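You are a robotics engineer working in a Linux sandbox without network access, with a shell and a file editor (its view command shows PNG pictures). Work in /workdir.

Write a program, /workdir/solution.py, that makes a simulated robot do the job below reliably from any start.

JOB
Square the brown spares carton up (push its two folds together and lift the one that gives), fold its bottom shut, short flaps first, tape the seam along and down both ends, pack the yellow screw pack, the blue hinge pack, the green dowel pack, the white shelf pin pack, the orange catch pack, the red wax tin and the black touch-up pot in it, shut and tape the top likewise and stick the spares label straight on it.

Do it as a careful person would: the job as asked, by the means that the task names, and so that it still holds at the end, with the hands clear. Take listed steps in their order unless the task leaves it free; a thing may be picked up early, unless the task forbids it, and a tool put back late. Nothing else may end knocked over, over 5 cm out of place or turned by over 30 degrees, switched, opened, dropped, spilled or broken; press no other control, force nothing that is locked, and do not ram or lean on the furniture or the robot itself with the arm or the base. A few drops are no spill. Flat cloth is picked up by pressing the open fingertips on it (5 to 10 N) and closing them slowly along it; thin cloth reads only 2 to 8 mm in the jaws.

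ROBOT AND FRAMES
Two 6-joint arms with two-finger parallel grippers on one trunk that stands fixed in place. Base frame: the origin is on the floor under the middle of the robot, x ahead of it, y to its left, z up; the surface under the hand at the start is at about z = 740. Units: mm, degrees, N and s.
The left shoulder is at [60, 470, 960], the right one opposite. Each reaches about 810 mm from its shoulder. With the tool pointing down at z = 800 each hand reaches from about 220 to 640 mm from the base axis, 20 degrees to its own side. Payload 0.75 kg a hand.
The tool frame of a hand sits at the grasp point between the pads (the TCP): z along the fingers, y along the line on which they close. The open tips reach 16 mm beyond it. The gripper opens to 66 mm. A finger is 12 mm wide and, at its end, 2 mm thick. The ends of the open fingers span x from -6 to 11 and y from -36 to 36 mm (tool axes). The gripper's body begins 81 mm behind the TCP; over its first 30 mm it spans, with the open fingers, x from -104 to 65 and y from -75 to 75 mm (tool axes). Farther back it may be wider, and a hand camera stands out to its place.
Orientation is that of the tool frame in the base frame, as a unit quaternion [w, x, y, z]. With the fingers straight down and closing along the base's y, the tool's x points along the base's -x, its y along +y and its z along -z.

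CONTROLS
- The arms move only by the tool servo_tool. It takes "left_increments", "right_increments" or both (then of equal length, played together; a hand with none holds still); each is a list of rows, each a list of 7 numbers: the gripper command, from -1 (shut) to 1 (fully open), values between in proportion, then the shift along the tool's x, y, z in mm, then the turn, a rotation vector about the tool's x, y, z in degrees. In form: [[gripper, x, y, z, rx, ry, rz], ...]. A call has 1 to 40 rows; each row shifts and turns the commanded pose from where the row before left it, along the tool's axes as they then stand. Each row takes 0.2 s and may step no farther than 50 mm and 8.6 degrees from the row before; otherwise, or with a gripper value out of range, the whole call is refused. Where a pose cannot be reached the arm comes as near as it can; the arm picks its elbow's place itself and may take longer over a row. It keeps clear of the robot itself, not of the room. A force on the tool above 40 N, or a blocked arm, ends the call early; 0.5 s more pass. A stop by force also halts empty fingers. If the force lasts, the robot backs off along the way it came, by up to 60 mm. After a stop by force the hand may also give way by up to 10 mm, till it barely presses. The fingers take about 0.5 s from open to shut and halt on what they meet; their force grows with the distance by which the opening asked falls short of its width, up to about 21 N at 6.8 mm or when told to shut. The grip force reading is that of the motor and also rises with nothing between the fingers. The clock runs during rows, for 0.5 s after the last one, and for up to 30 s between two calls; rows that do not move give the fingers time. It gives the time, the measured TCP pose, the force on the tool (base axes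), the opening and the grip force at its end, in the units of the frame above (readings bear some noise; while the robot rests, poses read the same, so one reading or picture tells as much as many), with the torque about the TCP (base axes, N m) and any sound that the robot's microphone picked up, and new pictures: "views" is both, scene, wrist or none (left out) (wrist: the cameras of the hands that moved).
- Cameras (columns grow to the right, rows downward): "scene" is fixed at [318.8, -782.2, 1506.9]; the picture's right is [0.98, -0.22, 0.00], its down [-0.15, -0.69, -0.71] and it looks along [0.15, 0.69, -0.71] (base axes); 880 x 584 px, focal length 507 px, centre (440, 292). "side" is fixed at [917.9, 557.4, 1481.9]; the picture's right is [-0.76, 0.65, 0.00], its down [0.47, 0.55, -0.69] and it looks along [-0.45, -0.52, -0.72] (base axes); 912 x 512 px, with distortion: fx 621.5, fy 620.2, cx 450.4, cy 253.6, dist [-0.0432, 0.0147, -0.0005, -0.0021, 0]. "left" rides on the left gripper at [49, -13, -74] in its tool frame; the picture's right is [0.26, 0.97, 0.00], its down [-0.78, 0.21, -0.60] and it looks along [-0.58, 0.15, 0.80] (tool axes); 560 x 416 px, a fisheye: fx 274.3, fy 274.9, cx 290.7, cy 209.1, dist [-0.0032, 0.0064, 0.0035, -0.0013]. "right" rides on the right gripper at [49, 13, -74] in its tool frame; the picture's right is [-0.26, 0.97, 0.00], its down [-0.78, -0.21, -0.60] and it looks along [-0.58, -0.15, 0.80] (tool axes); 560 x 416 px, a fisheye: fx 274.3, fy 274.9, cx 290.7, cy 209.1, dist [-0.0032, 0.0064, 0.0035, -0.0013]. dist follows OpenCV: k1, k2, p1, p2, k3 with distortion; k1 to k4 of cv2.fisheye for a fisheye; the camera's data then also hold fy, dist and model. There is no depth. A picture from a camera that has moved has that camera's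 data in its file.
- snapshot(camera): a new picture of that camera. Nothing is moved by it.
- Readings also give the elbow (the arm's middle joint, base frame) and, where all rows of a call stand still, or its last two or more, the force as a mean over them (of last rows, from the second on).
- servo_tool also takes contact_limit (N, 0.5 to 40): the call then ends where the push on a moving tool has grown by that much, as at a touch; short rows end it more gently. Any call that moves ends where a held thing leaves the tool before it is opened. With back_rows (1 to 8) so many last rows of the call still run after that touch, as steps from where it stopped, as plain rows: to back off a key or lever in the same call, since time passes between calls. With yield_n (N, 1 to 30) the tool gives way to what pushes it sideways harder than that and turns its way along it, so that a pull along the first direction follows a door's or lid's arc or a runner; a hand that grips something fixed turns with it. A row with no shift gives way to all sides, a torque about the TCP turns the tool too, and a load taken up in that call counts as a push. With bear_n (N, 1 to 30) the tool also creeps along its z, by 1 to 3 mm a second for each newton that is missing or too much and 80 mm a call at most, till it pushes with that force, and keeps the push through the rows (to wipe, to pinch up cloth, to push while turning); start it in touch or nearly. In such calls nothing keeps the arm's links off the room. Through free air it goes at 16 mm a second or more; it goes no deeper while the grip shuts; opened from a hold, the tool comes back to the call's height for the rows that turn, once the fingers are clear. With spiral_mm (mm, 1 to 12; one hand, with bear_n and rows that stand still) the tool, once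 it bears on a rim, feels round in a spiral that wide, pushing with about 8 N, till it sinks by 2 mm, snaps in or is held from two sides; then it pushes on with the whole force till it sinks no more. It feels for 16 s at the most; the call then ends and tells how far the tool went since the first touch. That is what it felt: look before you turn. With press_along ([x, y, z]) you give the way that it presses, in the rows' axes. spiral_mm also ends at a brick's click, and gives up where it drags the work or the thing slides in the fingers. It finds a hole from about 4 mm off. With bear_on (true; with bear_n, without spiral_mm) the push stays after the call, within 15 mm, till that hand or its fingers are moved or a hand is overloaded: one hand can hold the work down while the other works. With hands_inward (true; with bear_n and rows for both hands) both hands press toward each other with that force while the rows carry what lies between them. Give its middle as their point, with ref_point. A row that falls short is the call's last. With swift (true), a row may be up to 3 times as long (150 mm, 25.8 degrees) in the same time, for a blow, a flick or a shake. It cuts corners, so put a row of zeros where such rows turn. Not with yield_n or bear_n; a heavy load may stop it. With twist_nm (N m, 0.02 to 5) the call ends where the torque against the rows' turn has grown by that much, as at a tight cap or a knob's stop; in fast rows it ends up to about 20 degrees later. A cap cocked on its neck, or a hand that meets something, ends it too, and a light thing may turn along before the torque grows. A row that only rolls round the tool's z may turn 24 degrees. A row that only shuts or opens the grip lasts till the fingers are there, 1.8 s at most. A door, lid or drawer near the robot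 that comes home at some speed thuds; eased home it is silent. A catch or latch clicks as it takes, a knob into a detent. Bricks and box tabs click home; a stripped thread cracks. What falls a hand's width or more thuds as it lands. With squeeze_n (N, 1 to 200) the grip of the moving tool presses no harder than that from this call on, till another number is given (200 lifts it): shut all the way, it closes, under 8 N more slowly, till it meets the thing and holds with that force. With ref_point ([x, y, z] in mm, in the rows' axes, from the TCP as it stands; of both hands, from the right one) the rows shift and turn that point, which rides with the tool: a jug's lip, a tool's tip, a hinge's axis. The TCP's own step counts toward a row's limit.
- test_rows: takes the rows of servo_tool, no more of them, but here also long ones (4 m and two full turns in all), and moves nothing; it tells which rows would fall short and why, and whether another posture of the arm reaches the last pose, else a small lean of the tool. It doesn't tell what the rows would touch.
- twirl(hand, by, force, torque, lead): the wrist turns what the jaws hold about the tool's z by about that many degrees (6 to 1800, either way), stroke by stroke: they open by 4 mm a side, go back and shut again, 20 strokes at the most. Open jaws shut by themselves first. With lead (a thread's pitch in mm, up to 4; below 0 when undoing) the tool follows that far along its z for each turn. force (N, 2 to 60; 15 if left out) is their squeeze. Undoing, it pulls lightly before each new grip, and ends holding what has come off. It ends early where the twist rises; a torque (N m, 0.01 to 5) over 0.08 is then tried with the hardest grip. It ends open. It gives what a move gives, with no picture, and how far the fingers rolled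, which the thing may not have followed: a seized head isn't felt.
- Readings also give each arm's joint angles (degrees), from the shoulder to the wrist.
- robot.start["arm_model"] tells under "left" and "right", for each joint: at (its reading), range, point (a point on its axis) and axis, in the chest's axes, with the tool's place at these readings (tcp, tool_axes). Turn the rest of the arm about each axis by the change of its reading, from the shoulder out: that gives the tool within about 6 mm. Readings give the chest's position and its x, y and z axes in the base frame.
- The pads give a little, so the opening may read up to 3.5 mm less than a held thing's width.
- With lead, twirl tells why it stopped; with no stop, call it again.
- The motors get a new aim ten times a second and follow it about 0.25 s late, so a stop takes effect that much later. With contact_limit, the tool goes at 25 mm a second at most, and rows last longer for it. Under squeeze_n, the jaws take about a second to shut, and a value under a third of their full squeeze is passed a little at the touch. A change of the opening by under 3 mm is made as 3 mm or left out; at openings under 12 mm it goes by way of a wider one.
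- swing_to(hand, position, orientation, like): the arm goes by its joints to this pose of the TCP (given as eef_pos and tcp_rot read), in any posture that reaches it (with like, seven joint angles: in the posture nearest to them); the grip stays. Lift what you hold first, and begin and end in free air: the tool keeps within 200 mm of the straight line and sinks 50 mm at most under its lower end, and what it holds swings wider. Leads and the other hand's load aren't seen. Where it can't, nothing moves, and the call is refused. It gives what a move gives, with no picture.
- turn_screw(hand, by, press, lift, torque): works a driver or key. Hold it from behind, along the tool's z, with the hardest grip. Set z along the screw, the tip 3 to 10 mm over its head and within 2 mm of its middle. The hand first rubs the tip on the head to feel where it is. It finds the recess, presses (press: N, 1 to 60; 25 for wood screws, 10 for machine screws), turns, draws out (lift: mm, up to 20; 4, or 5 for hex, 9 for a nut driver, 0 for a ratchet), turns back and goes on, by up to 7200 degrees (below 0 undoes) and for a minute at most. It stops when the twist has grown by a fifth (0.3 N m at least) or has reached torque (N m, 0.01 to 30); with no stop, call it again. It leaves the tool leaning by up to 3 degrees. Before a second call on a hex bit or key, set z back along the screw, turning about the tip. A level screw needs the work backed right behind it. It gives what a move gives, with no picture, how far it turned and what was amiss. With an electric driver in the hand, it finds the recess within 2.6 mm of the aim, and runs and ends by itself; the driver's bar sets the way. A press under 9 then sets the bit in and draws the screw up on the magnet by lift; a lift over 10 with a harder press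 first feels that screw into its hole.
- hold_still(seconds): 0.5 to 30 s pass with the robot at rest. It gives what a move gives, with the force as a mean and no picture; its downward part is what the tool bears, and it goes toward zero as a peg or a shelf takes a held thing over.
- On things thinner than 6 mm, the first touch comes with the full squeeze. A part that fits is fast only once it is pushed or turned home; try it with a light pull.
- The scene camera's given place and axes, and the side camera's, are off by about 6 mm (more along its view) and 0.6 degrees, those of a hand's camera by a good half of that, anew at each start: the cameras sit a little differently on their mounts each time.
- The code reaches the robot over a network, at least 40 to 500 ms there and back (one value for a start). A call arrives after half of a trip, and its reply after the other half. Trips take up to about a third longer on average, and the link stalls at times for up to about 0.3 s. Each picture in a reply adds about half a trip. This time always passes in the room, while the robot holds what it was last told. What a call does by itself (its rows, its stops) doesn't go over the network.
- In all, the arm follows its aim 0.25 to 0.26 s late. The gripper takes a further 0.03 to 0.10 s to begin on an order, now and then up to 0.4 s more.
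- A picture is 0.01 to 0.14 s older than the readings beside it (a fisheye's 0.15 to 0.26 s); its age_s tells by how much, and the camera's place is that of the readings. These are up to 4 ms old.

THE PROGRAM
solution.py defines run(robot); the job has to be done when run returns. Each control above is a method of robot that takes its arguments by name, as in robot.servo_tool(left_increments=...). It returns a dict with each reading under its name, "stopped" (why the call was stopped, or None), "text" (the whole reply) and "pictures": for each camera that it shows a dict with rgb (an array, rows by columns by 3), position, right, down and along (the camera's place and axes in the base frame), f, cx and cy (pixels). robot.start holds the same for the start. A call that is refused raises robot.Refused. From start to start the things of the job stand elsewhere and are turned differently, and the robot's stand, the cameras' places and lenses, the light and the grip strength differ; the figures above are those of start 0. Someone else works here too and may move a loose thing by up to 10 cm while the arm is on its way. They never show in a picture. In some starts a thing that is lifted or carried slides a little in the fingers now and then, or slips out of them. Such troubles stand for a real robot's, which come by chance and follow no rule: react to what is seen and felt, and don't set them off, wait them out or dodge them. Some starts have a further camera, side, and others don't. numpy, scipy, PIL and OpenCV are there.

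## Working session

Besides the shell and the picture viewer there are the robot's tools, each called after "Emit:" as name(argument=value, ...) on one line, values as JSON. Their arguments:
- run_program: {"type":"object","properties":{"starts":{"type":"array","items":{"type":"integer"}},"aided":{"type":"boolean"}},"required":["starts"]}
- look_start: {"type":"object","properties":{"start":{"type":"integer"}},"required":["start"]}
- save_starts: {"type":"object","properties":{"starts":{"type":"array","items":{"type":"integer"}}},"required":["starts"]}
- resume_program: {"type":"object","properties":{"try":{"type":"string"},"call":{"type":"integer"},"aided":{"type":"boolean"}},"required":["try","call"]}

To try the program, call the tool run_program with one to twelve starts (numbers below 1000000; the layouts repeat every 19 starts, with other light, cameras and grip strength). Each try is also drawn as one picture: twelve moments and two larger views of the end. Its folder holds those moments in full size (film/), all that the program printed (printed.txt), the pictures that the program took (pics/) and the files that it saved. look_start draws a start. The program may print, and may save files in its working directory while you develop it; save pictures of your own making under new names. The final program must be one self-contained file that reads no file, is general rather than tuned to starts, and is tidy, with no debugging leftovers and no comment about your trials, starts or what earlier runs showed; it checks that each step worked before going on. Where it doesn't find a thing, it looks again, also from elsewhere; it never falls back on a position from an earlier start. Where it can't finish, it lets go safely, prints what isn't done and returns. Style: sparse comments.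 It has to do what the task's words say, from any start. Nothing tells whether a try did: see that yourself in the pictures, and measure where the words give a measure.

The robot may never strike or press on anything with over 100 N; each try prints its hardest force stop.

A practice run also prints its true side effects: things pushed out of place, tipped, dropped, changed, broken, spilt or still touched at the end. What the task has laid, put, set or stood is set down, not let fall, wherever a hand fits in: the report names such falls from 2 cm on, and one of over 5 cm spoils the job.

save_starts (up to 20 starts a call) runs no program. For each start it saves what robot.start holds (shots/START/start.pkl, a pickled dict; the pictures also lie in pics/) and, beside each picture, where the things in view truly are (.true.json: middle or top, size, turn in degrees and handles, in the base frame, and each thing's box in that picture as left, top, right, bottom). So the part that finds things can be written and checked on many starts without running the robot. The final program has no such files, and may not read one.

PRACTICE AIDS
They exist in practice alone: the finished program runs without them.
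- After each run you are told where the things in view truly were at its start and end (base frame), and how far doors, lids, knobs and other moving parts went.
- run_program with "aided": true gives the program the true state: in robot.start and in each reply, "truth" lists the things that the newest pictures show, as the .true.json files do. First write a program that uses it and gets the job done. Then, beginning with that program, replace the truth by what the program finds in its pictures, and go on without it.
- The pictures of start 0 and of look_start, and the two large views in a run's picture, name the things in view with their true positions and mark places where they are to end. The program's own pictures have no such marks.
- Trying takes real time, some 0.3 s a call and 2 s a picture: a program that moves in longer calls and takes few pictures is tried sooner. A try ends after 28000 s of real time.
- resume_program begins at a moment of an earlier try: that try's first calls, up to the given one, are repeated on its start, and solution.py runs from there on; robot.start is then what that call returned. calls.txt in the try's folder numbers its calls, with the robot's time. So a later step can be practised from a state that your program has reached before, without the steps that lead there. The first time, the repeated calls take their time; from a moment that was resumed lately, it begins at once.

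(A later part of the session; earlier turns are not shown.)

```bash
cd /workdir && cat p1_arm.py
```

```text
import cv2
import numpy as np
from scipy.linalg import block_diag
from scipy.ndimage import gaussian_filter1d, maximum_filter1d
from scipy.spatial.transform import Rotation

X, Y, Z = np.eye(3)
HANDS = ('left', 'right')
SIDE = {'left': -1, 'right': 1}
TABLE = 740.0


class Stuck(Exception):
    """A step could not be done."""


def sn(a):
    return np.sin(np.radians(a))


def cs(a):
    return np.cos(np.radians(a))


def vec(*v):
    return np.array(v, float)


def norm(v):
    return float(np.linalg.norm(v))


def unit(v):
    return np.asarray(v, float) / norm(v)


def wrap(a, period=360):
    return (a + period / 2) % period - period / 2


def steps(a, b, size):
    return np.linspace(a, b, int(np.ceil(norm(np.subtract(b, a)) / size - 1e-3)) + 1)[1:]


def heading(v):
    return float(np.degrees(np.arctan2(v[1], v[0])))


def rot(axis, a):
    x, y, z = axis
    K = np.array([[0, -z, y], [z, 0, -x], [-y, x, 0]])
    return np.eye(3) + sn(a) * K + (1 - cs(a)) * K @ K


def spin(v):
    return Rotation.from_rotvec(v, degrees=True).as_matrix()


def turn_between(A, B):
    return Rotation.from_matrix(A.T @ B).as_rotvec(degrees=True)


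def frame(z, x=None, y=None):
    z = unit(z)
    x = np.cross(y, z) if x is None else x - z * (x @ z)
    return np.column_stack([unit(x), np.cross(z, unit(x)), z])


def tool(azimuth=0, lean=0, roll=0):
    """Fingers down, tipped by lean toward the azimuth."""
    return rot(Z, azimuth) @ rot(Y, 180 - lean) @ rot(Z, roll)


def tip_at(p, R, y=0):
    return p - R @ vec(0, y, 16)


# ---------------------------------------------------------------- arms

CHEST = vec(0, 0, 960)
SHOULDER = {'left': vec(60, 470, 960), 'right': vec(60, -470, 960)}
JOINT_SIGN = {'left': vec(-1, 1, 1, -1, 1, -1), 'right': np.ones(6)}
LOW, HIGH = vec(-175, -104, 19, -175, -105, -175), vec(175, 70, 178, 175, 126, 175)
UPPER, FORE, HAND, KINK = 305.86, 300.0, 199.7, 11.23
GIVE = vec(0.78, 0.27, 0.24, 0.9, 0.8, 1.5)  # degrees a joint yields per N m
DRAG = vec(0.2, 0.48, 0.42, 0.05, 0.05, 0.35)  # degrees it trails by friction
SAG = vec(0, 0.155, 0.24, 0.3, 0.3, 0)


def chain(h, q):
    A, upper, fore = rot(Z, q[0]), q[1] + KINK, q[1] + q[2]
    elbow = SHOULDER[h] + UPPER * A @ vec(sn(upper), 0, cs(upper))
    B = A @ rot(Y, fore)
    wrist = elbow + FORE * B[:, 2]
    C = B @ rot(Z, q[3])
    D = C @ rot(Y, q[4])
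    axes = np.array([Z, A[:, 1], A[:, 1], B[:, 2], C[:, 1], D[:, 2]])
    points = np.array([SHOULDER[h], SHOULDER[h], elbow, wrist, wrist, wrist])
    return wrist + HAND * D[:, 2], D @ rot(Z, q[5]), axes, points


def fk(h, q):
    return chain(h, q)[:2]


def ik(h, p, R, flipped=False):
    w = p - HAND * R[:, 2] - SHOULDER[h]
    c = (w @ w - UPPER ** 2 - FORE ** 2) / (2 * UPPER * FORE)
    e = np.arccos(np.clip(c, -1, 1))
    upper = np.arctan2(np.hypot(*w[:2]), w[2]) - np.arctan2(FORE * np.sin(e), UPPER + FORE * np.cos(e))
    M = (rot(Z, heading(w)) @ rot(Y, np.degrees(upper + e))).T @ R
    s = -1 if flipped else 1
    return vec(heading(w), np.degrees(upper) - KINK, np.degrees(e) + KINK,
               heading(s * M[:, 2]), s * np.degrees(np.arccos(np.clip(M[2, 2], -1, 1))), heading(s * vec(-M[2, 0], M[2, 1])))


def reach(h, p, q):
    """Brings the tool to p with the wrist joints as they are in q."""
    for _ in range(6):
        at, _, axes, points = chain(h, q)
        q[:3] += np.clip(np.degrees(np.linalg.solve(np.cross(axes[:3], at - points[:3]).T, p - at)), -15, 15)
    return q


def eased(h, p, R):
    """Leans the tool away from the shoulder as far as the reach requires."""
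    for _ in range(50):
        if norm(p - HAND * R[:, 2] - SHOULDER[h]) < 593:
            break
        R = rot(unit(np.cross(R[:, 2], p - SHOULDER[h])), 0.7) @ R
    return R


def margin(q):
    return min((q - LOW).min(), (HIGH - q).min())


def torques(h, q, wrench):
    p, _, axes, points = chain(h, q)
    return np.cross(axes, p - points) @ wrench[:3] / 1000 + axes @ wrench[3:]


def own_weight(h, q):
    hand = np.r_[-8 * Z, np.cross(fk(h, q)[1] @ vec(-0.015, 0, -0.11), -8 * Z)]
    fore = 1.05 * sn(q[1] + q[2])
    return torques(h, q, hand) + vec(0, 3.2 * sn(q[1] + KINK) + fore, fore, 0, 0, 0)


class Arm:
    """Joint readings plus offset are the true angles, and the stand is a little askew. Commands allow for give, friction and sag."""

    def __init__(self, h):
        self.h, self.offset, self.stand, self.grip = h, np.zeros(6), np.zeros(6), 1.0

    def pose(self, q):
        (p, R), S = fk(self.h, q + self.offset), spin(self.stand[3:])
        return S @ (p - CHEST) + CHEST + self.stand[:3], S @ R

    def own(self, p, R):
        S = spin(self.stand[3:]).T
        return S @ (p - CHEST - self.stand[:3]) + CHEST, S @ R

    def read(self, reply):
        h = self.h
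        R = Rotation.from_quat(np.roll(reply[h + '_tcp_rot'], -1)).as_matrix()
        self.q = ik(h, vec(*reply[h + '_eef_pos']), R, reply[h + '_joint angles'][5] < 0)
        self.p, self.R = self.pose(self.q)
        self.width = reply[h + '_width']

    def rebase(self, q):
        self.goal, self.loaded, self.sent = q.copy(), q.copy(), q.copy()
        self.load, self.way, self.trim = np.zeros((3, 6))

    @property
    def aim(self):
        return self.pose(self.goal)

    @property
    def miss(self):
        return self.p - self.aim[0]

    def row(self, q, load):
        loaded = q + GIVE * torques(self.h, q + self.offset, load)
        self.way = np.clip(self.way + (loaded - self.loaded) / 0.15, -1, 1)
        self.trim = self.trim * np.exp(-np.abs(q - self.goal).max() / 15)
        send = loaded + DRAG * self.way - SAG * own_weight(self.h, q) + self.trim
        (pa, Ra), (pb, Rb) = fk(self.h, self.sent), fk(self.h, send)
        self.goal, self.loaded, self.sent, self.load = q, loaded, send, load
        return np.r_[self.grip, Ra.T @ (pb - pa), turn_between(Ra, Rb)].tolist()

    def plan(self, p=None, R=None, grip=None, force=None):
        """Returns the way to a waypoint as a function of 0..1, and its length in mm, degrees and N."""
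        (p0, R0), way, f0 = self.own(*self.aim), [self.goal + self.offset], self.load
        p, R = self.own(self.aim[0] if p is None else p, self.aim[1] if R is None else R)
        R = eased(self.h, p, R)
        f = f0 if force is None else np.r_[force, np.zeros(6 - len(force))]
        self.grip = self.grip if grip is None else grip
        flipped = self.goal[4] < 0
        turn, change = turn_between(R0, R), ik(self.h, p, R, flipped) - way[0]
        wide = norm(turn) > 60 or np.abs(change[3:]).max() > 80
        marks = np.linspace(0, 1, 2 + int(max(norm(p - p0) / 20, np.abs(change).max() / 6)))
        for s in marks[1:]:
            at = p0 + (p - p0) * s
            q = reach(self.h, at, way[0] + change * s) if wide else ik(self.h, at, R0 @ spin(turn * s), flipped)
            if margin(q) < 0 or np.abs(q - way[-1]).max() > 35:
                raise Stuck(f'the {self.h} hand cannot reach {np.round(p)}')
            way.append(q)
        poses = [fk(self.h, q)[1] for q in way]
        swept = max(norm(turn_between(A, B)) for A, B in zip(poses, poses[1:])) / marks[1]
        return (lambda s: (vec(*(np.interp(s, marks, j) for j in np.transpose(way))) - self.offset, f0 + (f - f0) * s),
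                (norm(p - p0), swept, norm(f - f0)))


class Body:
    def __init__(self, robot):
        self.robot, self.heard = robot, []
        self.arm = {h: Arm(h) for h in HANDS}
        self.left, self.right = self.arm['left'], self.arm['right']
        self.mount = {name: np.zeros(6) for name in robot.start['pictures']}
        self.gain = {name: np.ones(3) for name in self.mount}
        self.take(robot.start)
        for arm in self.arm.values():
            arm.rebase(arm.q)

    def take(self, reply):
        self.reply = reply
        self.heard += (reply.get('heard') or '').split(', ')
        for arm in self.arm.values():
            arm.read(reply)
        return reply

    def swing(self, h, q):
        """Goes by the joints to these readings, which also makes the commanded pose known."""
        p, R = fk(h, q)
        self.take(self.robot.swing_to(hand=h, position=p.tolist(), like=np.insert(q * JOINT_SIGN[h], 2, 0).tolist(),
                                      orientation=np.roll(Rotation.from_matrix(R).as_quat(), 1).tolist()))
        self.arm[h].rebase(q)

    def flip(self, h, p, R, flipped):
        self.swing(h, ik(h, *self.arm[h].own(p, R), flipped) - self.arm[h].offset)

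    def resync(self, h):
        self.swing(h, self.arm[h].q)

    def send(self, rows, **options):
        for i in range(0, len(next(iter(rows.values()))), 40):
            reply = self.take(self.robot.servo_tool(**{h + '_increments': r[i:i + 40] for h, r in rows.items()}, **options))
            if reply['stopped']:
                for arm in self.arm.values():
                    if arm.h in rows or 'its limit' in reply['stopped']:
                        arm.rebase(arm.q)
                raise Stuck(reply['stopped'])

    def go(self, *ways, step=30, turn=6, hold=1, settle=0, tol=1.2, **options):
        """Each way maps hands to (position, orientation, grip, force exerted); what is left out stays."""
        rows = {h: [] for way in ways for h in way}
        saved = {h: dict(vars(self.arm[h])) for h in rows}
        try:
            for way in ways:
                plans = {h: self.arm[h].plan(*way.get(h, ())) for h in rows}
                n = int(np.ceil(max(1, *(max(d / step, a / turn, f / 3) for _, (d, a, f) in plans.values()))))
                for h, (at, _) in plans.items():
                    rows[h] += [self.arm[h].row(*at((i + 1) / n)) for i in range(n)]
        except Stuck:
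            for h in rows:
                vars(self.arm[h]).update(saved[h])
            raise
        self.send({h: r + self.still(h, hold) for h, r in rows.items()}, **options)
        for _ in range(settle):
            off = [self.arm[h] for h in rows if norm(self.arm[h].miss) > tol]
            if not off:
                break
            for arm in off:
                arm.trim = np.clip(arm.trim + arm.goal - arm.q, -2.5, 2.5)
            self.send({arm.h: [arm.row(arm.goal, arm.load)] + self.still(arm.h, 1) for arm in off})

    def still(self, h, n):
        return [[float(self.arm[h].grip), 0, 0, 0, 0, 0, 0]] * n

    def move(self, h, *waypoints, **options):
        self.go(*({h: w} for w in waypoints), **options)

    def jaws(self, hands, grip, **options):
        self.go({h: (None, None, grip) for h in hands}, hold=3, **options)

    def shifted(self, h, d):
        return self.arm[h].aim[0] + d,

    def wait(self, seconds):
        self.take(self.robot.hold_still(seconds=seconds))
```

```bash
cd /workdir && cat p2_see.py
```

```text
# ---------------------------------------------------------------- cameras

TABLE_RGB = vec(106, 136, 118)
# ranges of hue, saturation and brightness, once the table has been balanced to its own colour
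COLOURS = {'table': (95, 180, 0.1, 0.4, 45, 230), 'card': (22, 45, 0.22, 0.57, 50, 999), 'tape': (26, 44, 0.57, 1, 70, 999),
           'yellow': (45, 66, 0.35, 1, 90, 999), 'orange': (11, 28, 0.52, 1, 110, 999), 'red': (-20, 11, 0.35, 1, 70, 999),
           'green': (110, 155, 0.42, 1, 60, 999), 'blue': (200, 240, 0.35, 1, 70, 999), 'white': (0, 360, 0, 0.17, 135, 999),
           'black': (0, 360, 0, 1, 0, 68), 'robot': (0, 360, 0, 0.25, 0, 95), 'slate': (180, 260, 0, 0.4, 0, 140)}


def block(p, R, low, high, flare=(0, 0, 0, 0)):
    """A solid as six planes; its sides (-x, -y, +x, +y) may flare out behind its front face."""
    A = np.vstack([-np.eye(3), np.eye(3)])
    A[[0, 1, 3, 4], 2] = flare
    b = np.r_[np.negative(low), high] + A[:, 2] * high[2] * [1, 1, 0, 1, 1, 0]
    return A @ R.T, b + A @ R.T @ p


def robot_solids(h, q, width):
    p, R, axes, points = chain(h, q)
    w = width / 2
    solids = [block(p, R, (-9, w - 2, -75), (13, w + 6, 19), (0.42, 0, 0.42, 0.5)),
              block(p, R, (-9, -w - 6, -75), (13, 2 - w, 19), (0.42, 0.5, 0.42, 0)),
              block(p, R, (-36, -80, -110), (36, 80, -58)), block(p, R, (-120, -35, -150), (0, 35, -85))]
    for a, b in zip((points[0] - 130 * Z, points[0], points[2], points[3]), (points[0], points[2], points[3], p - 105 * R[:, 2])):
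        solids.append(block(a, frame(b - a, y=axes[1]), (-50, -55, -45), (50, 55, norm(b - a) + 45 * (len(solids) < 7))))
    return solids


class View:
    """A picture, with the camera's pose corrected by what the calibration has found."""

    def __init__(self, bot, name, picture):
        self.name, self.rgb = name, picture['rgb']
        self.told = vec(*picture['position']), frame(picture['along'], x=vec(*picture['right']))
        self.f, self.c = vec(picture['f'], picture.get('fy', picture['f'])), vec(picture['cx'], picture['cy'])
        self.k, self.fisheye = picture.get('dist', np.zeros(5)), picture.get('model') == 'fisheye'
        self.arms = {h: (arm.q, arm.width) for h, arm in bot.arm.items()}
        self.locate(bot)
        self.balance(bot.gain[name])

    def balance(self, gain):
        image = cv2.GaussianBlur(self.rgb * np.float32(gain), (0, 0), 0.6)
        self.hsv, self.masks = cv2.cvtColor(image, cv2.COLOR_RGB2HSV), {}
        self.tones = cv2.transform(np.log(image + 25), np.array([[0.3, 0.5, 0.2], [1.5, -1.5, 0], [0, -1.5, 1.5]]))

    def colour(self, names):
        if names not in self.masks:
            h, s, v = np.moveaxis(self.hsv, -1, 0)
            self.masks[names] = np.any([((h - h0) % 360 <= h1 - h0) & (s0 <= s) & (s <= s1) & (v0 <= v) & (v <= v1)
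                                        for h0, h1, s0, s1, v0, v1 in map(COLOURS.get, names.split())], 0).astype(np.float32)
        return self.masks[names]

    def locate(self, bot, extra=0):
        p, R = self.told
        if self.name in HANDS:
            q = self.arms[self.name][0]
            (p0, R0), (p1, R1) = fk(self.name, q), bot.arm[self.name].pose(q)
            p, R = p1 + R1 @ R0.T @ (p - p0), R1 @ R0.T @ R
        fix = bot.mount[self.name] + extra
        self.p, self.R = p + R @ fix[:3], R @ spin(fix[3:])
        self.solids = [s for h, (q, width) in self.arms.items() for s in robot_solids(h, q + bot.arm[h].offset, width)]

    def pixel(self, P):
        v, k = (P - self.p) @ self.R, self.k
        if self.fisheye:
            r = np.hypot(v[..., 0], v[..., 1]) + 1e-9
            t = np.arctan2(r, v[..., 2])
            u = v[..., :2] * (t * np.polyval([k[3], k[2], k[1], k[0], 1], np.minimum(t * t, 2)) / r)[..., None]
        else:
            x, y = np.moveaxis(v[..., :2] / np.maximum(v[..., 2:], 1), -1, 0)
            r2 = np.minimum(x * x + y * y, 2)
            g = np.polyval([k[4], k[1], k[0], 1], r2) + 2 * (k[2] * y + k[3] * x)
            u = np.stack([x * g + k[3] * r2, y * g + k[2] * r2], -1)
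        return u * self.f + self.c

    def framed(self, u):
        inside = (u > 3).all(-1) & (u < np.subtract(self.rgb.shape[1::-1], 4)).all(-1)
        return inside & (np.linalg.norm(u - self.c, axis=-1) < 272) if self.fisheye else inside

    def shows(self, P, solids=(), now=True):
        """Tells which points are in the picture and hidden neither by the robot nor by these solids."""
        seen = self.framed(self.pixel(P)) | (not now)
        for A, b in (*self.solids * now, *solids):
            room, rate = b - A @ self.p, (P - self.p) @ A.T + 1e-9
            if room.min() < 0:
                t = room / rate
                seen &= np.where(rate < 0, t, 0).max(-1) >= np.where(rate > 0, t, 1).min(-1).clip(None, 0.995)
        return seen

    def sample(self, image, u):
        flat = u.reshape(-1, 2).astype(np.float32)
        flat = np.resize(flat, (len(flat) // 1000 + 1, 1000, 2))
        values = cv2.remap(image, flat, None, cv2.INTER_LINEAR, borderMode=cv2.BORDER_REPLICATE)
        return values.reshape(-1, *image.shape[2:])[:u.size // 2].reshape(u.shape[:-1] + image.shape[2:])


def plane(xs, ys, z):
    return np.stack(np.broadcast_arrays(xs[:, None], ys, z), -1).astype(float)


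def smooth(image, mask, sigma):
    return cv2.GaussianBlur(image * mask, (0, 0), sigma) / (cv2.GaussianBlur(mask, (0, 0), sigma) + 1e-4)


def ground(view, P, seen, sigma, outlines):
    """The table as seen from straight above, either its outlines against the card or its own mottle, and a weight."""
    u, size = view.pixel(P), P[1, 0, 0] - P[0, 0, 0]
    table, card, grey = np.moveaxis(view.sample(view.layers, u), -1, 0)
    if outlines:
        mask = (table + card) * seen
        return smooth(table / (table + card + 1e-3), mask, sigma / size), cv2.GaussianBlur(mask, (0, 0), sigma / size) ** 2 * seen
    mask = cv2.erode(np.float32(table > 0.9) * seen, np.ones((3, 3)))
    image = smooth(grey, mask, sigma / size) - smooth(grey, mask, 3 * sigma / size)
    return image, cv2.GaussianBlur(mask, (0, 0), 2 * sigma / size) ** 4 * mask


def calibrate(bot, views):
    """Finds the joints' offsets and the cameras' true mounts that make all views of the table agree."""
    n, names = len(views), list(bot.mount)
    doubt = np.array([(2, 0.7, 0.7, 4, 4, 4)] * 2 + [(3, 3, 1, 0.4, 0.4, 0.4)] + [vec(5, 5, 9, 0.6, 0.6, 0.6) * (0.55 if k in HANDS else 1) for k in names]
                     + [(0.4, 0.4, 0.4, 0.06, 0.06, 0.06)] * n).ravel()
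    x = np.array([bot.left.offset, bot.right.offset, bot.left.stand, *bot.mount.values(), *np.zeros((n, 6))])
    for v in views:
        v.layers = cv2.GaussianBlur(np.dstack([v.colour('table'), v.colour('card'), np.log(v.rgb.mean(-1, np.float32) + 10)]), (0, 0), 0.9)
    for size, sigma, outlines, rounds in LEVELS:
        P = plane(np.arange(230, 1000, size), np.arange(-650, 600, size), TABLE + 5 * outlines)
        seen = [np.float32(v.shows(P) & (np.linalg.norm(P - v.p, axis=-1) < 2.6 * (v.p[2] - TABLE))) for v in views]
        for _ in range(rounds):
            images, W = np.moveaxis([ground(v, P, m, sigma, outlines) for v, m in zip(views, seen)], 1, 0)
            W *= [np.minimum(1, v.f[0] * (v.p[2] - TABLE) ** 0.5 * np.linalg.norm(P - v.p, axis=-1) ** -1.5 / 0.5) ** 2 for v in views]
            error = images - (W * images).sum(0) / (W.sum(0) + 1e-9)
            noise = (W * error ** 2).sum() / (W - W * W / (W.sum(0) + 1e-9)).sum()
            W /= [noise + smooth(e * e, w, 4 * sigma / size) for e, w in zip(error, W)]
            mean = (W * images).sum(0) / (W.sum(0) + 1e-9)
            slope, shared = np.stack(np.gradient(mean, size), -1), (W > 0.1 * W.max(0) + 1e-6).sum(0) > 1
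            shared &= cv2.erode(np.uint8(shared), np.ones((3, 3))) > 0
            slope, W, error = slope[shared], W[:, shared] * (size / sigma) ** 2 / 30, (images - mean)[:, shared]
            moves, J = np.zeros((n, 6, len(x), 6)), np.zeros((n, 6, len(slope)), np.float32)
            for i, v in enumerate(views):
                for k in (3 + names.index(v.name), i - n):
                    moves[i, :3, k, :3], moves[i, 3:, k, 3:] = v.R, np.radians(v.R)
                if v.name in HANDS:
                    _, _, axes, points = chain(v.name, v.arms[v.name][0] + bot.arm[v.name].offset)
                    moves[i, :, HANDS.index(v.name)] = np.radians(np.c_[np.cross(axes, v.p - points), axes].T)
                    moves[i, :3, 2, :3], moves[i, :, 2, 3:] = np.eye(3), np.radians(np.c_[np.cross(np.eye(3), v.p - CHEST), np.eye(3)].T)
                ray = P[shared] - v.p
                rise = np.c_[slope, -(slope * ray[:, :2]).sum(1) / ray[:, 2]]
                J[i] = np.c_[rise, np.cross(ray, rise)].T
            WJ, moves = J * W[:, None], moves.reshape(6 * n, -1)
            common = WJ.reshape(6 * n, -1) / np.sqrt(W.sum(0))
            H = moves.T @ (block_diag(*WJ @ J.transpose(0, 2, 1)) - common @ common.T) @ moves + np.diag(doubt ** -2)
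            x += np.linalg.solve(H, moves.T @ (WJ @ error[..., None]).ravel() - x.ravel() / doubt ** 2).reshape(-1, 6)
            bot.left.offset, bot.right.offset, bot.left.stand, bot.right.stand = x[[0, 1, 2, 2]]
            bot.mount.update(zip(names, x[3:]))
            for v, extra in zip(views, x[-n:]):
                v.locate(bot, extra)
        DBG.update(x=x, H=H, images=images, W=W, shared=shared, noise=noise)
        if DBG.get('trace'): print(size, sigma, np.round(x[:2].ravel(), 2).tolist(), '%.4f' % noise ** 0.5)
    own = images[:, shared]
    rest = ((W * own).sum(0) - W * own) / (W.sum(0) - W + 1e-9)
    W = W * (W.sum(0) > 1.1 * W)
    likeness = (W * own * rest).sum(1) / np.sqrt((W * own ** 2).sum(1) * (W * rest ** 2).sum(1) + 1e-12)
    DBG.update(likeness=likeness)
    return {name: np.median([s for s, v in zip(likeness, views) if v.name == name]) for name in names}


LEVELS = ((12, 36, True, 4), (8, 14, True, 4), (6, 8, False, 5), (4, 4, False, 5), (3, 2.5, False, 4))


def balance(bot, views):
    table = plane(np.arange(310, 680, 5), np.arange(-500, 500, 5), TABLE)
    for name in bot.gain:
        own = [v for v in views if v.name == name]
        green = np.vstack([v.sample(v.rgb, u)[v.sample(v.colour('table'), u) > 0.99] for v in own for u in [v.pixel(table[v.shows(table)])]])
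        if len(green) > 100:
            bot.gain[name] = TABLE_RGB / np.median(green, 0)
        for v in own:
            v.balance(bot.gain[name])


# ---------------------------------------------------------------- finding things

class Shape:
    """How a thing should look: short pieces of its edges, coloured spots on its faces, and solids that hide them."""

    def __init__(self, p, R, size, colours):
        self.p, self.R, self.size, self.colours = p, R, size, colours
        self.edges, self.spots, self.solids = np.zeros((0, 2, 3)), {}, []

    def line(self, *corners):
        at = np.vstack([corners[0], *(steps(a, b, self.size) for a, b in zip(corners, corners[1:]))]) @ self.R.T + self.p
        self.edges = np.vstack([self.edges, np.stack([at[:-1], at[1:]], 1)])

    def paint(self, colour, spots):
        self.spots[colour] = np.vstack([*self.spots.get(colour, []), np.reshape(spots, (-1, 3)) @ self.R.T + self.p])

    def surround(self, colour, o, e, f):
        self.paint(colour, [o + s * e + t * f for s in np.linspace(-1, 1, 9) for t in np.linspace(-1, 1, 9) if max(abs(s), abs(t)) == 1])

    def frame(self, o, e, f, colour=None):
        """A rectangle about o with the half sides e and f."""
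        self.line(o - e - f, o + e - f, o + e + f, o - e + f, o - e - f)
        if colour:
            s, t = (np.linspace(-1, 1, 2 * int(norm(d) / self.size + 1.5) + 1)[1::2] for d in (e, f))
            self.paint(colour, o + s[:, None, None] * e + t[:, None] * f)

    def panel(self, o, e, f, colour=None):
        self.frame(o, e, f, colour)
        half = vec(norm(e) - 0.5, norm(f) - 0.5, 0.1)
        self.solids.append(block(self.p + self.R @ o, self.R @ frame(np.cross(e, f), x=e), -half, half))

    def box(self, o, half, colour, top=None):
        for i, s in ((0, 1), (0, -1), (1, 1), (1, -1), (2, 1)):
            n, e, f = np.roll(np.diag(half), -i, 0)
            self.panel(o + s * n, e, f, top if i == 2 else colour)

    def drum(self, o, radius, height, colour, top=None):
        """An upright cylinder below the point o."""
        around = np.array([rot(Z, a)[0] for a in np.arange(0, 361, 20)])
        self.line(*o + radius * around)
        if top:
            self.paint(top, o + radius * np.vstack([0.75 * around[::2], 0.4 * around[::3]]))
        if height:
            self.line(*o + radius * around - height * Z)
            self.paint(colour, [o + radius * around - k * height * Z for k in (0.3, 0.7)])
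            A = np.vstack([around, Z, -Z]) @ self.R.T
            self.solids.append((A, A @ (self.p + self.R @ o) + np.r_[np.full(len(around), radius - 1), 0, height]))


def search(model, x, views, shift, turn):
    """Slides and turns the shape over the table to where its colours agree best with the pictures."""
    x, size = vec(*x), min(model(x).size * 1.3, max(3, shift / 8))
    grid = plane(*[np.arange(-shift, shift + 1, size)] * 2, 0).reshape(-1, 1, 3)
    maps = [{c: cv2.blur(np.maximum(v.colour(c), 0.4 * v.colour('robot')), (3, 3)) for c in model(x).spots} for v in views]
    best = (-1,)
    for yaw in np.linspace(-turn, turn, 1 + 2 * int(np.ceil(turn / max(3, turn / 4)))):
        shape, score = model(np.r_[x[:2], x[2] + yaw, x[3:]]), 0
        for c, spots in shape.spots.items():
            hits, count = np.full(len(grid), 0.3), 1
            for v, seen in zip(views, maps):
                P = spots[v.shows(spots, shape.solids, shift < 50)]
                u = v.pixel(P[::len(P) // (30 if shift > 50 else 120) + 1] + grid)
                weight = 1e5 / max(norm(shape.p - v.p), 300) ** 2
                hits, count = hits + weight * np.where(v.framed(u), v.sample(seen[c], u), 0.4).sum(1), count + weight * u.shape[1]
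            score = score + np.log(0.05 + hits / count) / len(shape.spots)
        score = np.exp(score) - 0.05 - 0.01 * (np.linalg.norm(grid[:, 0], axis=1) / shift + abs(yaw) / (turn + 1))
        best = max(best, (score.max(), *grid[score.argmax(), 0, :2], yaw))
    x[:3] += best[1:]
    return (x, best[0]) if size == 3 else search(model, x, views, min(24, 2 * size), turn / 5)


def ridges(view, shape, offsets):
    """For each visible piece of edge, the strength of the picture's edges along its normal, where one side has the thing's colour."""
    seen = view.shows(shape.edges.mean(1), shape.solids)
    u, normal = view.pixel(shape.edges[seen].mean(1)), np.diff(view.pixel(shape.edges[seen]), axis=1)[:, 0, ::-1] * (1, -1)
    length = np.linalg.norm(normal, axis=1)[:, None]
    normal /= length
    at = u[:, None] + offsets[:, None] * normal[:, None]
    along, side = normal[:, None, ::-1] * (1.5, -1.5), normal[:, None] * 0.8
    slope = np.linalg.norm(sum(view.sample(view.tones, at + side + k * along) - view.sample(view.tones, at - side + k * along)
                               for k in (-1, 0, 1)), axis=-1) / 3
    own, robot = view.colour(shape.colours), view.colour('robot') * ('black' not in shape.colours)
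    fits = np.maximum(view.sample(own, at + 3 * side), view.sample(own, at - 3 * side))
    clear = 1 - np.maximum(view.sample(robot, at + 4 * side), view.sample(robot, at - 4 * side))
    peak = (slope == maximum_filter1d(slope, 7)) & (slope > 0.04) & view.framed(at)
    return peak * fits * clear * slope / (slope + 0.1) * np.minimum(length / 3, 1), seen, u, normal


def support(shape, views):
    return sum((ridges(v, shape, np.arange(-6, 6.1, 0.5))[0][:, 4:-4].max(1) - 0.25).sum() for v in views)


def scan(model, x, views, k, values):
    """Tries one parameter over its whole range."""
    tries = [np.r_[x[:k], value, x[k + 1:]] for value in (x[k], *values)]
    return tries[np.argmax([support(model(y), views) + 3 * (y is tries[0]) for y in tries])]


def fit(model, x, spread, views):
    """Moves the shape's parameters till its edges lie on the pictures' edges; also gives the share that do."""
    x, start, free = vec(*x), vec(*x), np.flatnonzero(spread)
    spread = vec(*spread)[free]
    for width, blur in ((18, 1.8), (9, 1.2), (5, 0.8)):
        shape, offsets, J, S = model(x), np.arange(-width, width, 1 / 3), [], []
        moved = np.array([model(x + 0.01 * e).edges.mean(1) for e in np.eye(len(x))[free]])
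        for v in views:
            strength, seen, u, normal = ridges(v, shape, offsets)
            J.append(((v.pixel(moved[:, seen]) - u) * normal).sum(-1).T / 0.01)
            S.append(strength)
        J, S, dx = np.vstack(J), np.vstack(S), np.zeros(len(free))
        soft = np.pad(gaussian_filter1d(S, 3 * blur), ((0, 0), (1, 1)))
        for k in [*range(len(free))] * 2 * (width > 5):
            tries = np.linspace(-1, 1, 61) * spread[k] * width / 18
            cells = ((J @ dx)[:, None] + J[:, k, None] * (tries - dx[k]) + width) * 3 + 1.5
            score = np.take_along_axis(soft, cells.clip(0, soft.shape[1] - 1).astype(int), 1).sum(0)
            dx[k] = tries[(score - 1e-3 * np.abs(tries) / spread[k]).argmax()]
        for _ in range(12):
            near = S * np.exp(-0.5 * ((offsets - (J @ dx)[:, None]) / blur) ** 2)
            weight, found = near.max(1), offsets[near.argmax(1)]
            dx = np.linalg.solve(J.T * weight @ J + np.diag(4 / spread ** 2), J.T @ (weight * found) + (start - x)[free] * 4 / spread ** 2)
        x[free] += dx
    DBG.update(n=len(weight), sd=np.sqrt(np.diag(np.linalg.inv(J.T * weight @ J + np.diag(4 / spread ** 2)))))
    return x, (weight > 0.15).sum() / (len(weight) + 10)


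DBG = {}
```

```bash
cd /workdir && cat p2b_shapes.py p2c_look.py
```

```text
# ---------------------------------------------------------------- the things

LONG, WIDE, HIGH_WALL, FLAP, CARD = 122.0, 87.0, 101.0, 87.0, 3.5  # half sizes between mid-planes; wall, flap, thickness
RIM = {'bottom': TABLE + 186.5, 'top': TABLE + 103}  # height of the long flaps' creases with that end up
BOARD, FLOOR, FEEDER, HANDLE = TABLE + 9, TABLE + 7.5, TABLE + 84, TABLE + 38
# size, and the size of the white label on top
SPARES = {'yellow screw pack': ((72, 48, 35), (63, 36)), 'blue hinge pack': ((76, 44, 26), (67, 33)),
          'green dowel pack': ((68, 45, 40), (60, 33)), 'white shelf pin pack': ((56, 40, 30), (49, 30)),
          'orange catch pack': ((64, 40, 28), (57, 29)), 'red wax tin': ((52, 52, 24), (45, 45)),
          'black touch-up pot': ((42, 42, 40), (34, 34))}


class Place:
    """Level axes: a along a thing (a carton's toward the right hand's end), b across it."""

    def __init__(self, pose, z):
        self.pose, self.o, self.R = vec(*pose[:3]), vec(pose[0], pose[1], z), rot(Z, pose[2])
        self.a, self.b, self.yaw = self.R[:, 0], self.R[:, 1], pose[2]

    def at(self, *v):
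        return self.o + self.R @ vec(*v)


class Carton(Place):
    """Flap angles run from 0 (straight) to 90 (shut): the left and right short flap, the near and far long one."""

    def __init__(self, pose, end, short=0, long=0, lying=False):
        super().__init__(pose, TABLE if lying else RIM[end])
        self.x = vec(*pose) if len(pose) > 3 else vec(*pose, 90, short, short, long, long)
        self.end, self.lying, self.shear, self.short, self.long = end, lying, self.x[3], self.x[4:6], self.x[6:]


def flat_shape(x):
    """The folded carton, placed by the middle of the wall that lies on the table."""
    shape = Shape(vec(x[0], x[1], TABLE), rot(Z, x[2]), 10, 'card')
    for s in (-1, 1):
        shape.line(vec(47, 50 * s, 12), vec(47, 133.5 * s, 12), vec(-118, 133.5 * s, 8), vec(-118, 50 * s, 8))
        shape.line(vec(51, 50 * s, 13), vec(51, 137.5 * s, 13), vec(286, 137.5 * s, 12), vec(286, 50 * s, 12))
    shape.line(vec(-121, -47, 6), vec(-121, 47, 6))
    shape.line(vec(289, -47, 11), vec(289, 47, 11))
    shape.paint('card', plane(np.linspace(-112, 280, 17), np.linspace(-127, 127, 11), 11))
    shape.surround('table', 84 * X, 215 * X, 150 * Y)
    return shape


def carton_shape(x, end, lying=False):
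    """The carton with that end up, or toward the robot: x holds the pose, the shear and that end's four flap angles."""
    shear, flaps = x[3], x[4:]
    across, R = vec(cs(shear), sn(shear), 0), rot(Z, x[2])
    shape = Shape(vec(x[0], x[1], TABLE), R, 12, 'card tape')
    shape.surround('table', 0 * Z, 150 * X, (150 if lying else 112) * Y)
    if lying:
        shape.R = R @ rot(X, 90)
        shape.p = shape.p + shape.R @ (WIDE * across + vec(0, CARD, HIGH_WALL) / 2)
    else:
        shape.p = vec(x[0], x[1], RIM[end])
    sides = [(s * LONG * X, across, s * np.cross(across, Z), WIDE, 4) for s in (-1, 1)] + [(s * WIDE * across, X, s * Y, LONG, 0) for s in (-1, 1)]
    for (middle, along, out, half, drop), angle in zip(sides, flaps):
        wall = middle + out * CARD / 2
        depth = HIGH_WALL + (2 if end == 'top' else -drop)
        shape.panel(wall - Z * (depth + drop) / 2, along * (half + CARD / 2), Z * (depth - drop) / 2, 'card tape')
        up = (Z * cs(angle) - out * sn(angle)) * FLAP / 2
        shape.panel(middle - Z * drop + up, along * (half - 4), up, 'card tape')
        if end == 'bottom':
            shape.panel(wall - Z * (depth + FLAP / 2 - 0.75), along * (half - 4), Z * (FLAP / 2 - 0.75), 'card tape')
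    return shape


def spare_shape(x, name):
    """One of the spares standing upright: x holds its pose and the height of its foot."""
    (length, width, height), label = SPARES[name]
    colour = name.split()[0]
    shape = Shape(vec(x[0], x[1], x[3]), rot(Z, x[2]), 6, colour + ' white')
    shape.surround('card table', 0 * Z, X * (length / 2 + 7), Y * (width / 2 + 7))
    if length == width:
        shape.drum(Z * height, length / 2, height, colour)
        shape.drum(Z * height, label[0] / 2, 0, None, 'white')
    else:
        half = vec(length, width, height) / 2
        for s in (-1, 1):
            shape.panel(half * (s, 0, 1), half * Y, half * Z, colour)
            shape.panel(half * (0, s, 1), half * X, half * Z)
        shape.panel(Z * height, half * X, half * Y)
        shape.frame(Z * height, X * label[0] / 2, Y * label[1] / 2, 'white')
    return shape


def label_shape(x):
    shape = Shape(vec(x[0], x[1], x[3]), rot(Z, x[2]), 6, 'white')
    shape.frame(0 * Z, 57 * X, 38 * Y, 'white')
    shape.surround('card tape robot black slate', 0 * Z, 68 * X, 49 * Y)
    return shape


def gun_shape(p, R, g=(131, 29, 25, 37.7, 54.6, 236, -30, 29.5, 12, 8, 0, 0, 64, 11.5, 14)):
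    shape = Shape(p, R, 8, 'red tape black')
    shape.drum(vec(*g[:3]), g[3], 0, None, 'red')
    shape.drum(vec(*g[:3]), g[4], 48, 'tape')
    shape.drum(vec(*g[5:8]), g[8], 0, None, 'black')
    shape.box(vec(*g[9:12]), vec(*g[12:15]), 'red', 'red')
    return shape
# ---------------------------------------------------------------- looking

NO_FORCE = np.zeros(3)
# poses of the left hand for the calibration (position, azimuth, lean, roll); the right hand mirrors them
TOUR = ((320, 390, 1050, -50, 40, 20), (480, 480, 960, -110, 50, -100), (290, 500, 1080, -60, 40, -120), (280, 230, 940, 40, 10, 130),
        (510, 190, 940, 60, 30, 70), (380, -50, 970, -20, 55, 110), (550, -20, 920, -40, 40, -30), (490, 70, 930, -110, 30, 150),
        (340, -140, 970, -110, 55, -90), (260, 70, 1000, -80, 60, -110))
REST = {'left': (vec(330, 400, 1060), tool(-30, 10), 1, NO_FORCE), 'right': (vec(300, -440, 1060), tool(15, 10), 1, NO_FORCE)}


def shoot(bot, cameras):
    return [View(bot, name, bot.robot.snapshot(camera=name)['pictures'][name]) for name in cameras]


def withdraw(bot, posts=REST):
    """Raises the hands clear of the work and takes them to these waypoints."""
    bot.go({h: (np.r_[bot.arm[h].aim[0][:2], max(bot.arm[h].aim[0][2], min(posts[h][0][2], 1050))], None, None, NO_FORCE) for h in posts},
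           posts, hold=2)


def get_bearings(bot):
    for h in HANDS:
        bot.resync(h)
    views = []
    for shift in (0, -20):
        withdraw(bot)
        views += shoot(bot, [name for name in bot.mount if name not in HANDS])
        for h in HANDS:
            for x, y, z, azimuth, lean, roll in TOUR:
                s = -SIDE[h]
                bot.move(h, (vec(x, y * s, z - shift), tool(azimuth * s, lean + shift / 4, roll * s), 1), hold=3)
                views += shoot(bot, [h])
            withdraw(bot, {h: REST[h]})
        balance(bot, views)
        agreed = calibrate(bot, views)
        bot.fixed = [name for name in bot.mount if name not in HANDS and agreed[name] > 0.5]
        for arm in bot.arm.values():
            arm.p, arm.R = arm.pose(arm.q)
        if min(agreed[h] for h in HANDS) > 0.5:
            return views
    raise Stuck('the cameras could not be calibrated')


def lookout(target, azimuth, tilt, far):
    R = tool(azimuth + 180, tilt - 20)
    return target + far * rot(Z, azimuth) @ vec(sn(tilt), 0, cs(tilt)) - R @ vec(49, 0, -74), R, 1, NO_FORCE


def around(target, hands=HANDS):
    return [{h: lookout(target, 15 - (85 + turn) * SIDE[h], tilt, 460) for h in hands} for turn, tilt in ((0, 50), (30, 35))]


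def above(h, target, far=330):
    return [{h: lookout(target, 180 + turn * SIDE[h], 25, far + more)} for turn, more in ((20, 0), (60, 70))]


def match(model, guess, spread, views, shift, turn, ranges=()):
    x, agree = search(model, guess, views, shift, turn * (spread[2] > 0))
    x, sharp = fit(model, x, spread, views)
    y = x
    for k, values in ranges:
        y = scan(model, y, views, k, values)
    if (y != x).any():
        x, agree = search(model, y, views, 24, 6)
        x, sharp = fit(model, x, spread, views)
    DBG.update(agree=agree, sharp=sharp)
    return x, agree * sharp


def find(bot, what, model, guess, spread, posts, cameras=(), ranges=()):
    """Looks for a thing near where it should be, then farther off, then from elsewhere."""
    for post in posts:
        if post:
            withdraw(bot, post)
        views = shoot(bot, [*{*post, *cameras}, *bot.fixed])
        for shift, turn in ((24, 6), (150, 40)):
            x, quality = match(model, guess, spread, views, shift, turn, ranges)
            if quality > 0.28:
                return x
    raise Stuck(f'the {what} was not found')


def see_flat(bot, pose):
    return Place(find(bot, 'flat carton', flat_shape, pose, (10, 10, 5), around(Place(pose, TABLE).at(84, 0, 20))), TABLE)


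def see_carton(bot, C, hands=HANDS):
    ranges = [(3, range(20, 120, 6))] if C.lying else [(k, range(-70, 100, 9)) for k in (6, 7, 4, 5)]
    x = find(bot, 'carton', lambda x: carton_shape(x, C.end, C.lying), C.x, (12, 12, 5, 5, 15, 15, 15, 15),
             around(C.o + Z * (70 if C.lying else -30), hands), HANDS, ranges)
    return Carton(x, C.end, lying=C.lying)


def see_label(bot, L):
    return Place(find(bot, 'label', label_shape, (*L.pose, FEEDER), (6, 6, 8, 0), above('right', L.o, 280)), FEEDER)


def see_gun(bot, G):
    return Place(find(bot, 'tape gun', lambda x: gun_shape(vec(x[0], x[1], HANDLE), rot(Z, x[2])), G.pose, (8, 8, 5),
                      above('right', G.at(90, 0, 0))), HANDLE)


def see_spare(bot, name, P, posts):
    return Place(find(bot, name, lambda x: spare_shape(x, name), (*P.pose, P.o[2]), (6, 6, 8 * ('pack' in name), 0), posts, ['left']), P.o[2])


class Room:
    """How far each spot of the table lies from the things on it, the flat carton aside."""

    def __init__(self, views, C):
        P = plane(np.arange(170, 700, 3), np.arange(-400, 320, 3), TABLE)
        free = sum(v.sample(v.colour('table'), v.pixel(P)) * v.shows(P) for v in views) > 0.9
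        ends = [np.argmax(column) for column in free.T]
        self.edge = 170 + 3 * np.percentile(ends, 25)
        free |= (np.abs((P - C.at(84, 0, 0)) @ C.R) < (211, 144, 1)).all(-1) | (P[..., 0] < self.edge + 15)
        self.gap = 3 * cv2.distanceTransform(cv2.medianBlur(free.astype(np.uint8), 5), cv2.DIST_L2, 5)

    def about(self, pose, a, b):
        """The least gap round a rectangle."""
        P = plane(np.linspace(*a, 30), np.linspace(*b, 30), 0) @ rot(Z, pose[2]).T + pose
        return self.gap[((P[..., 0] - 168.5) // 3).astype(int).clip(0), ((P[..., 1] + 401.5) // 3).astype(int)].min()


def see_spares(bot):
    views = []
    for post in (*above('left', vec(440, 320, BOARD), 400), ):
        withdraw(bot, post)
        views += shoot(bot, ['left'])
    views += shoot(bot, bot.fixed)
    return {name: locate_spare(name, views) for name in SPARES}


def locate_spare(name, views):
    x, agree = search(lambda x: spare_shape(x, name), (440, 320, -90, BOARD), views, 250, 90 * ('pack' in name))
    return Place(x, BOARD)
```

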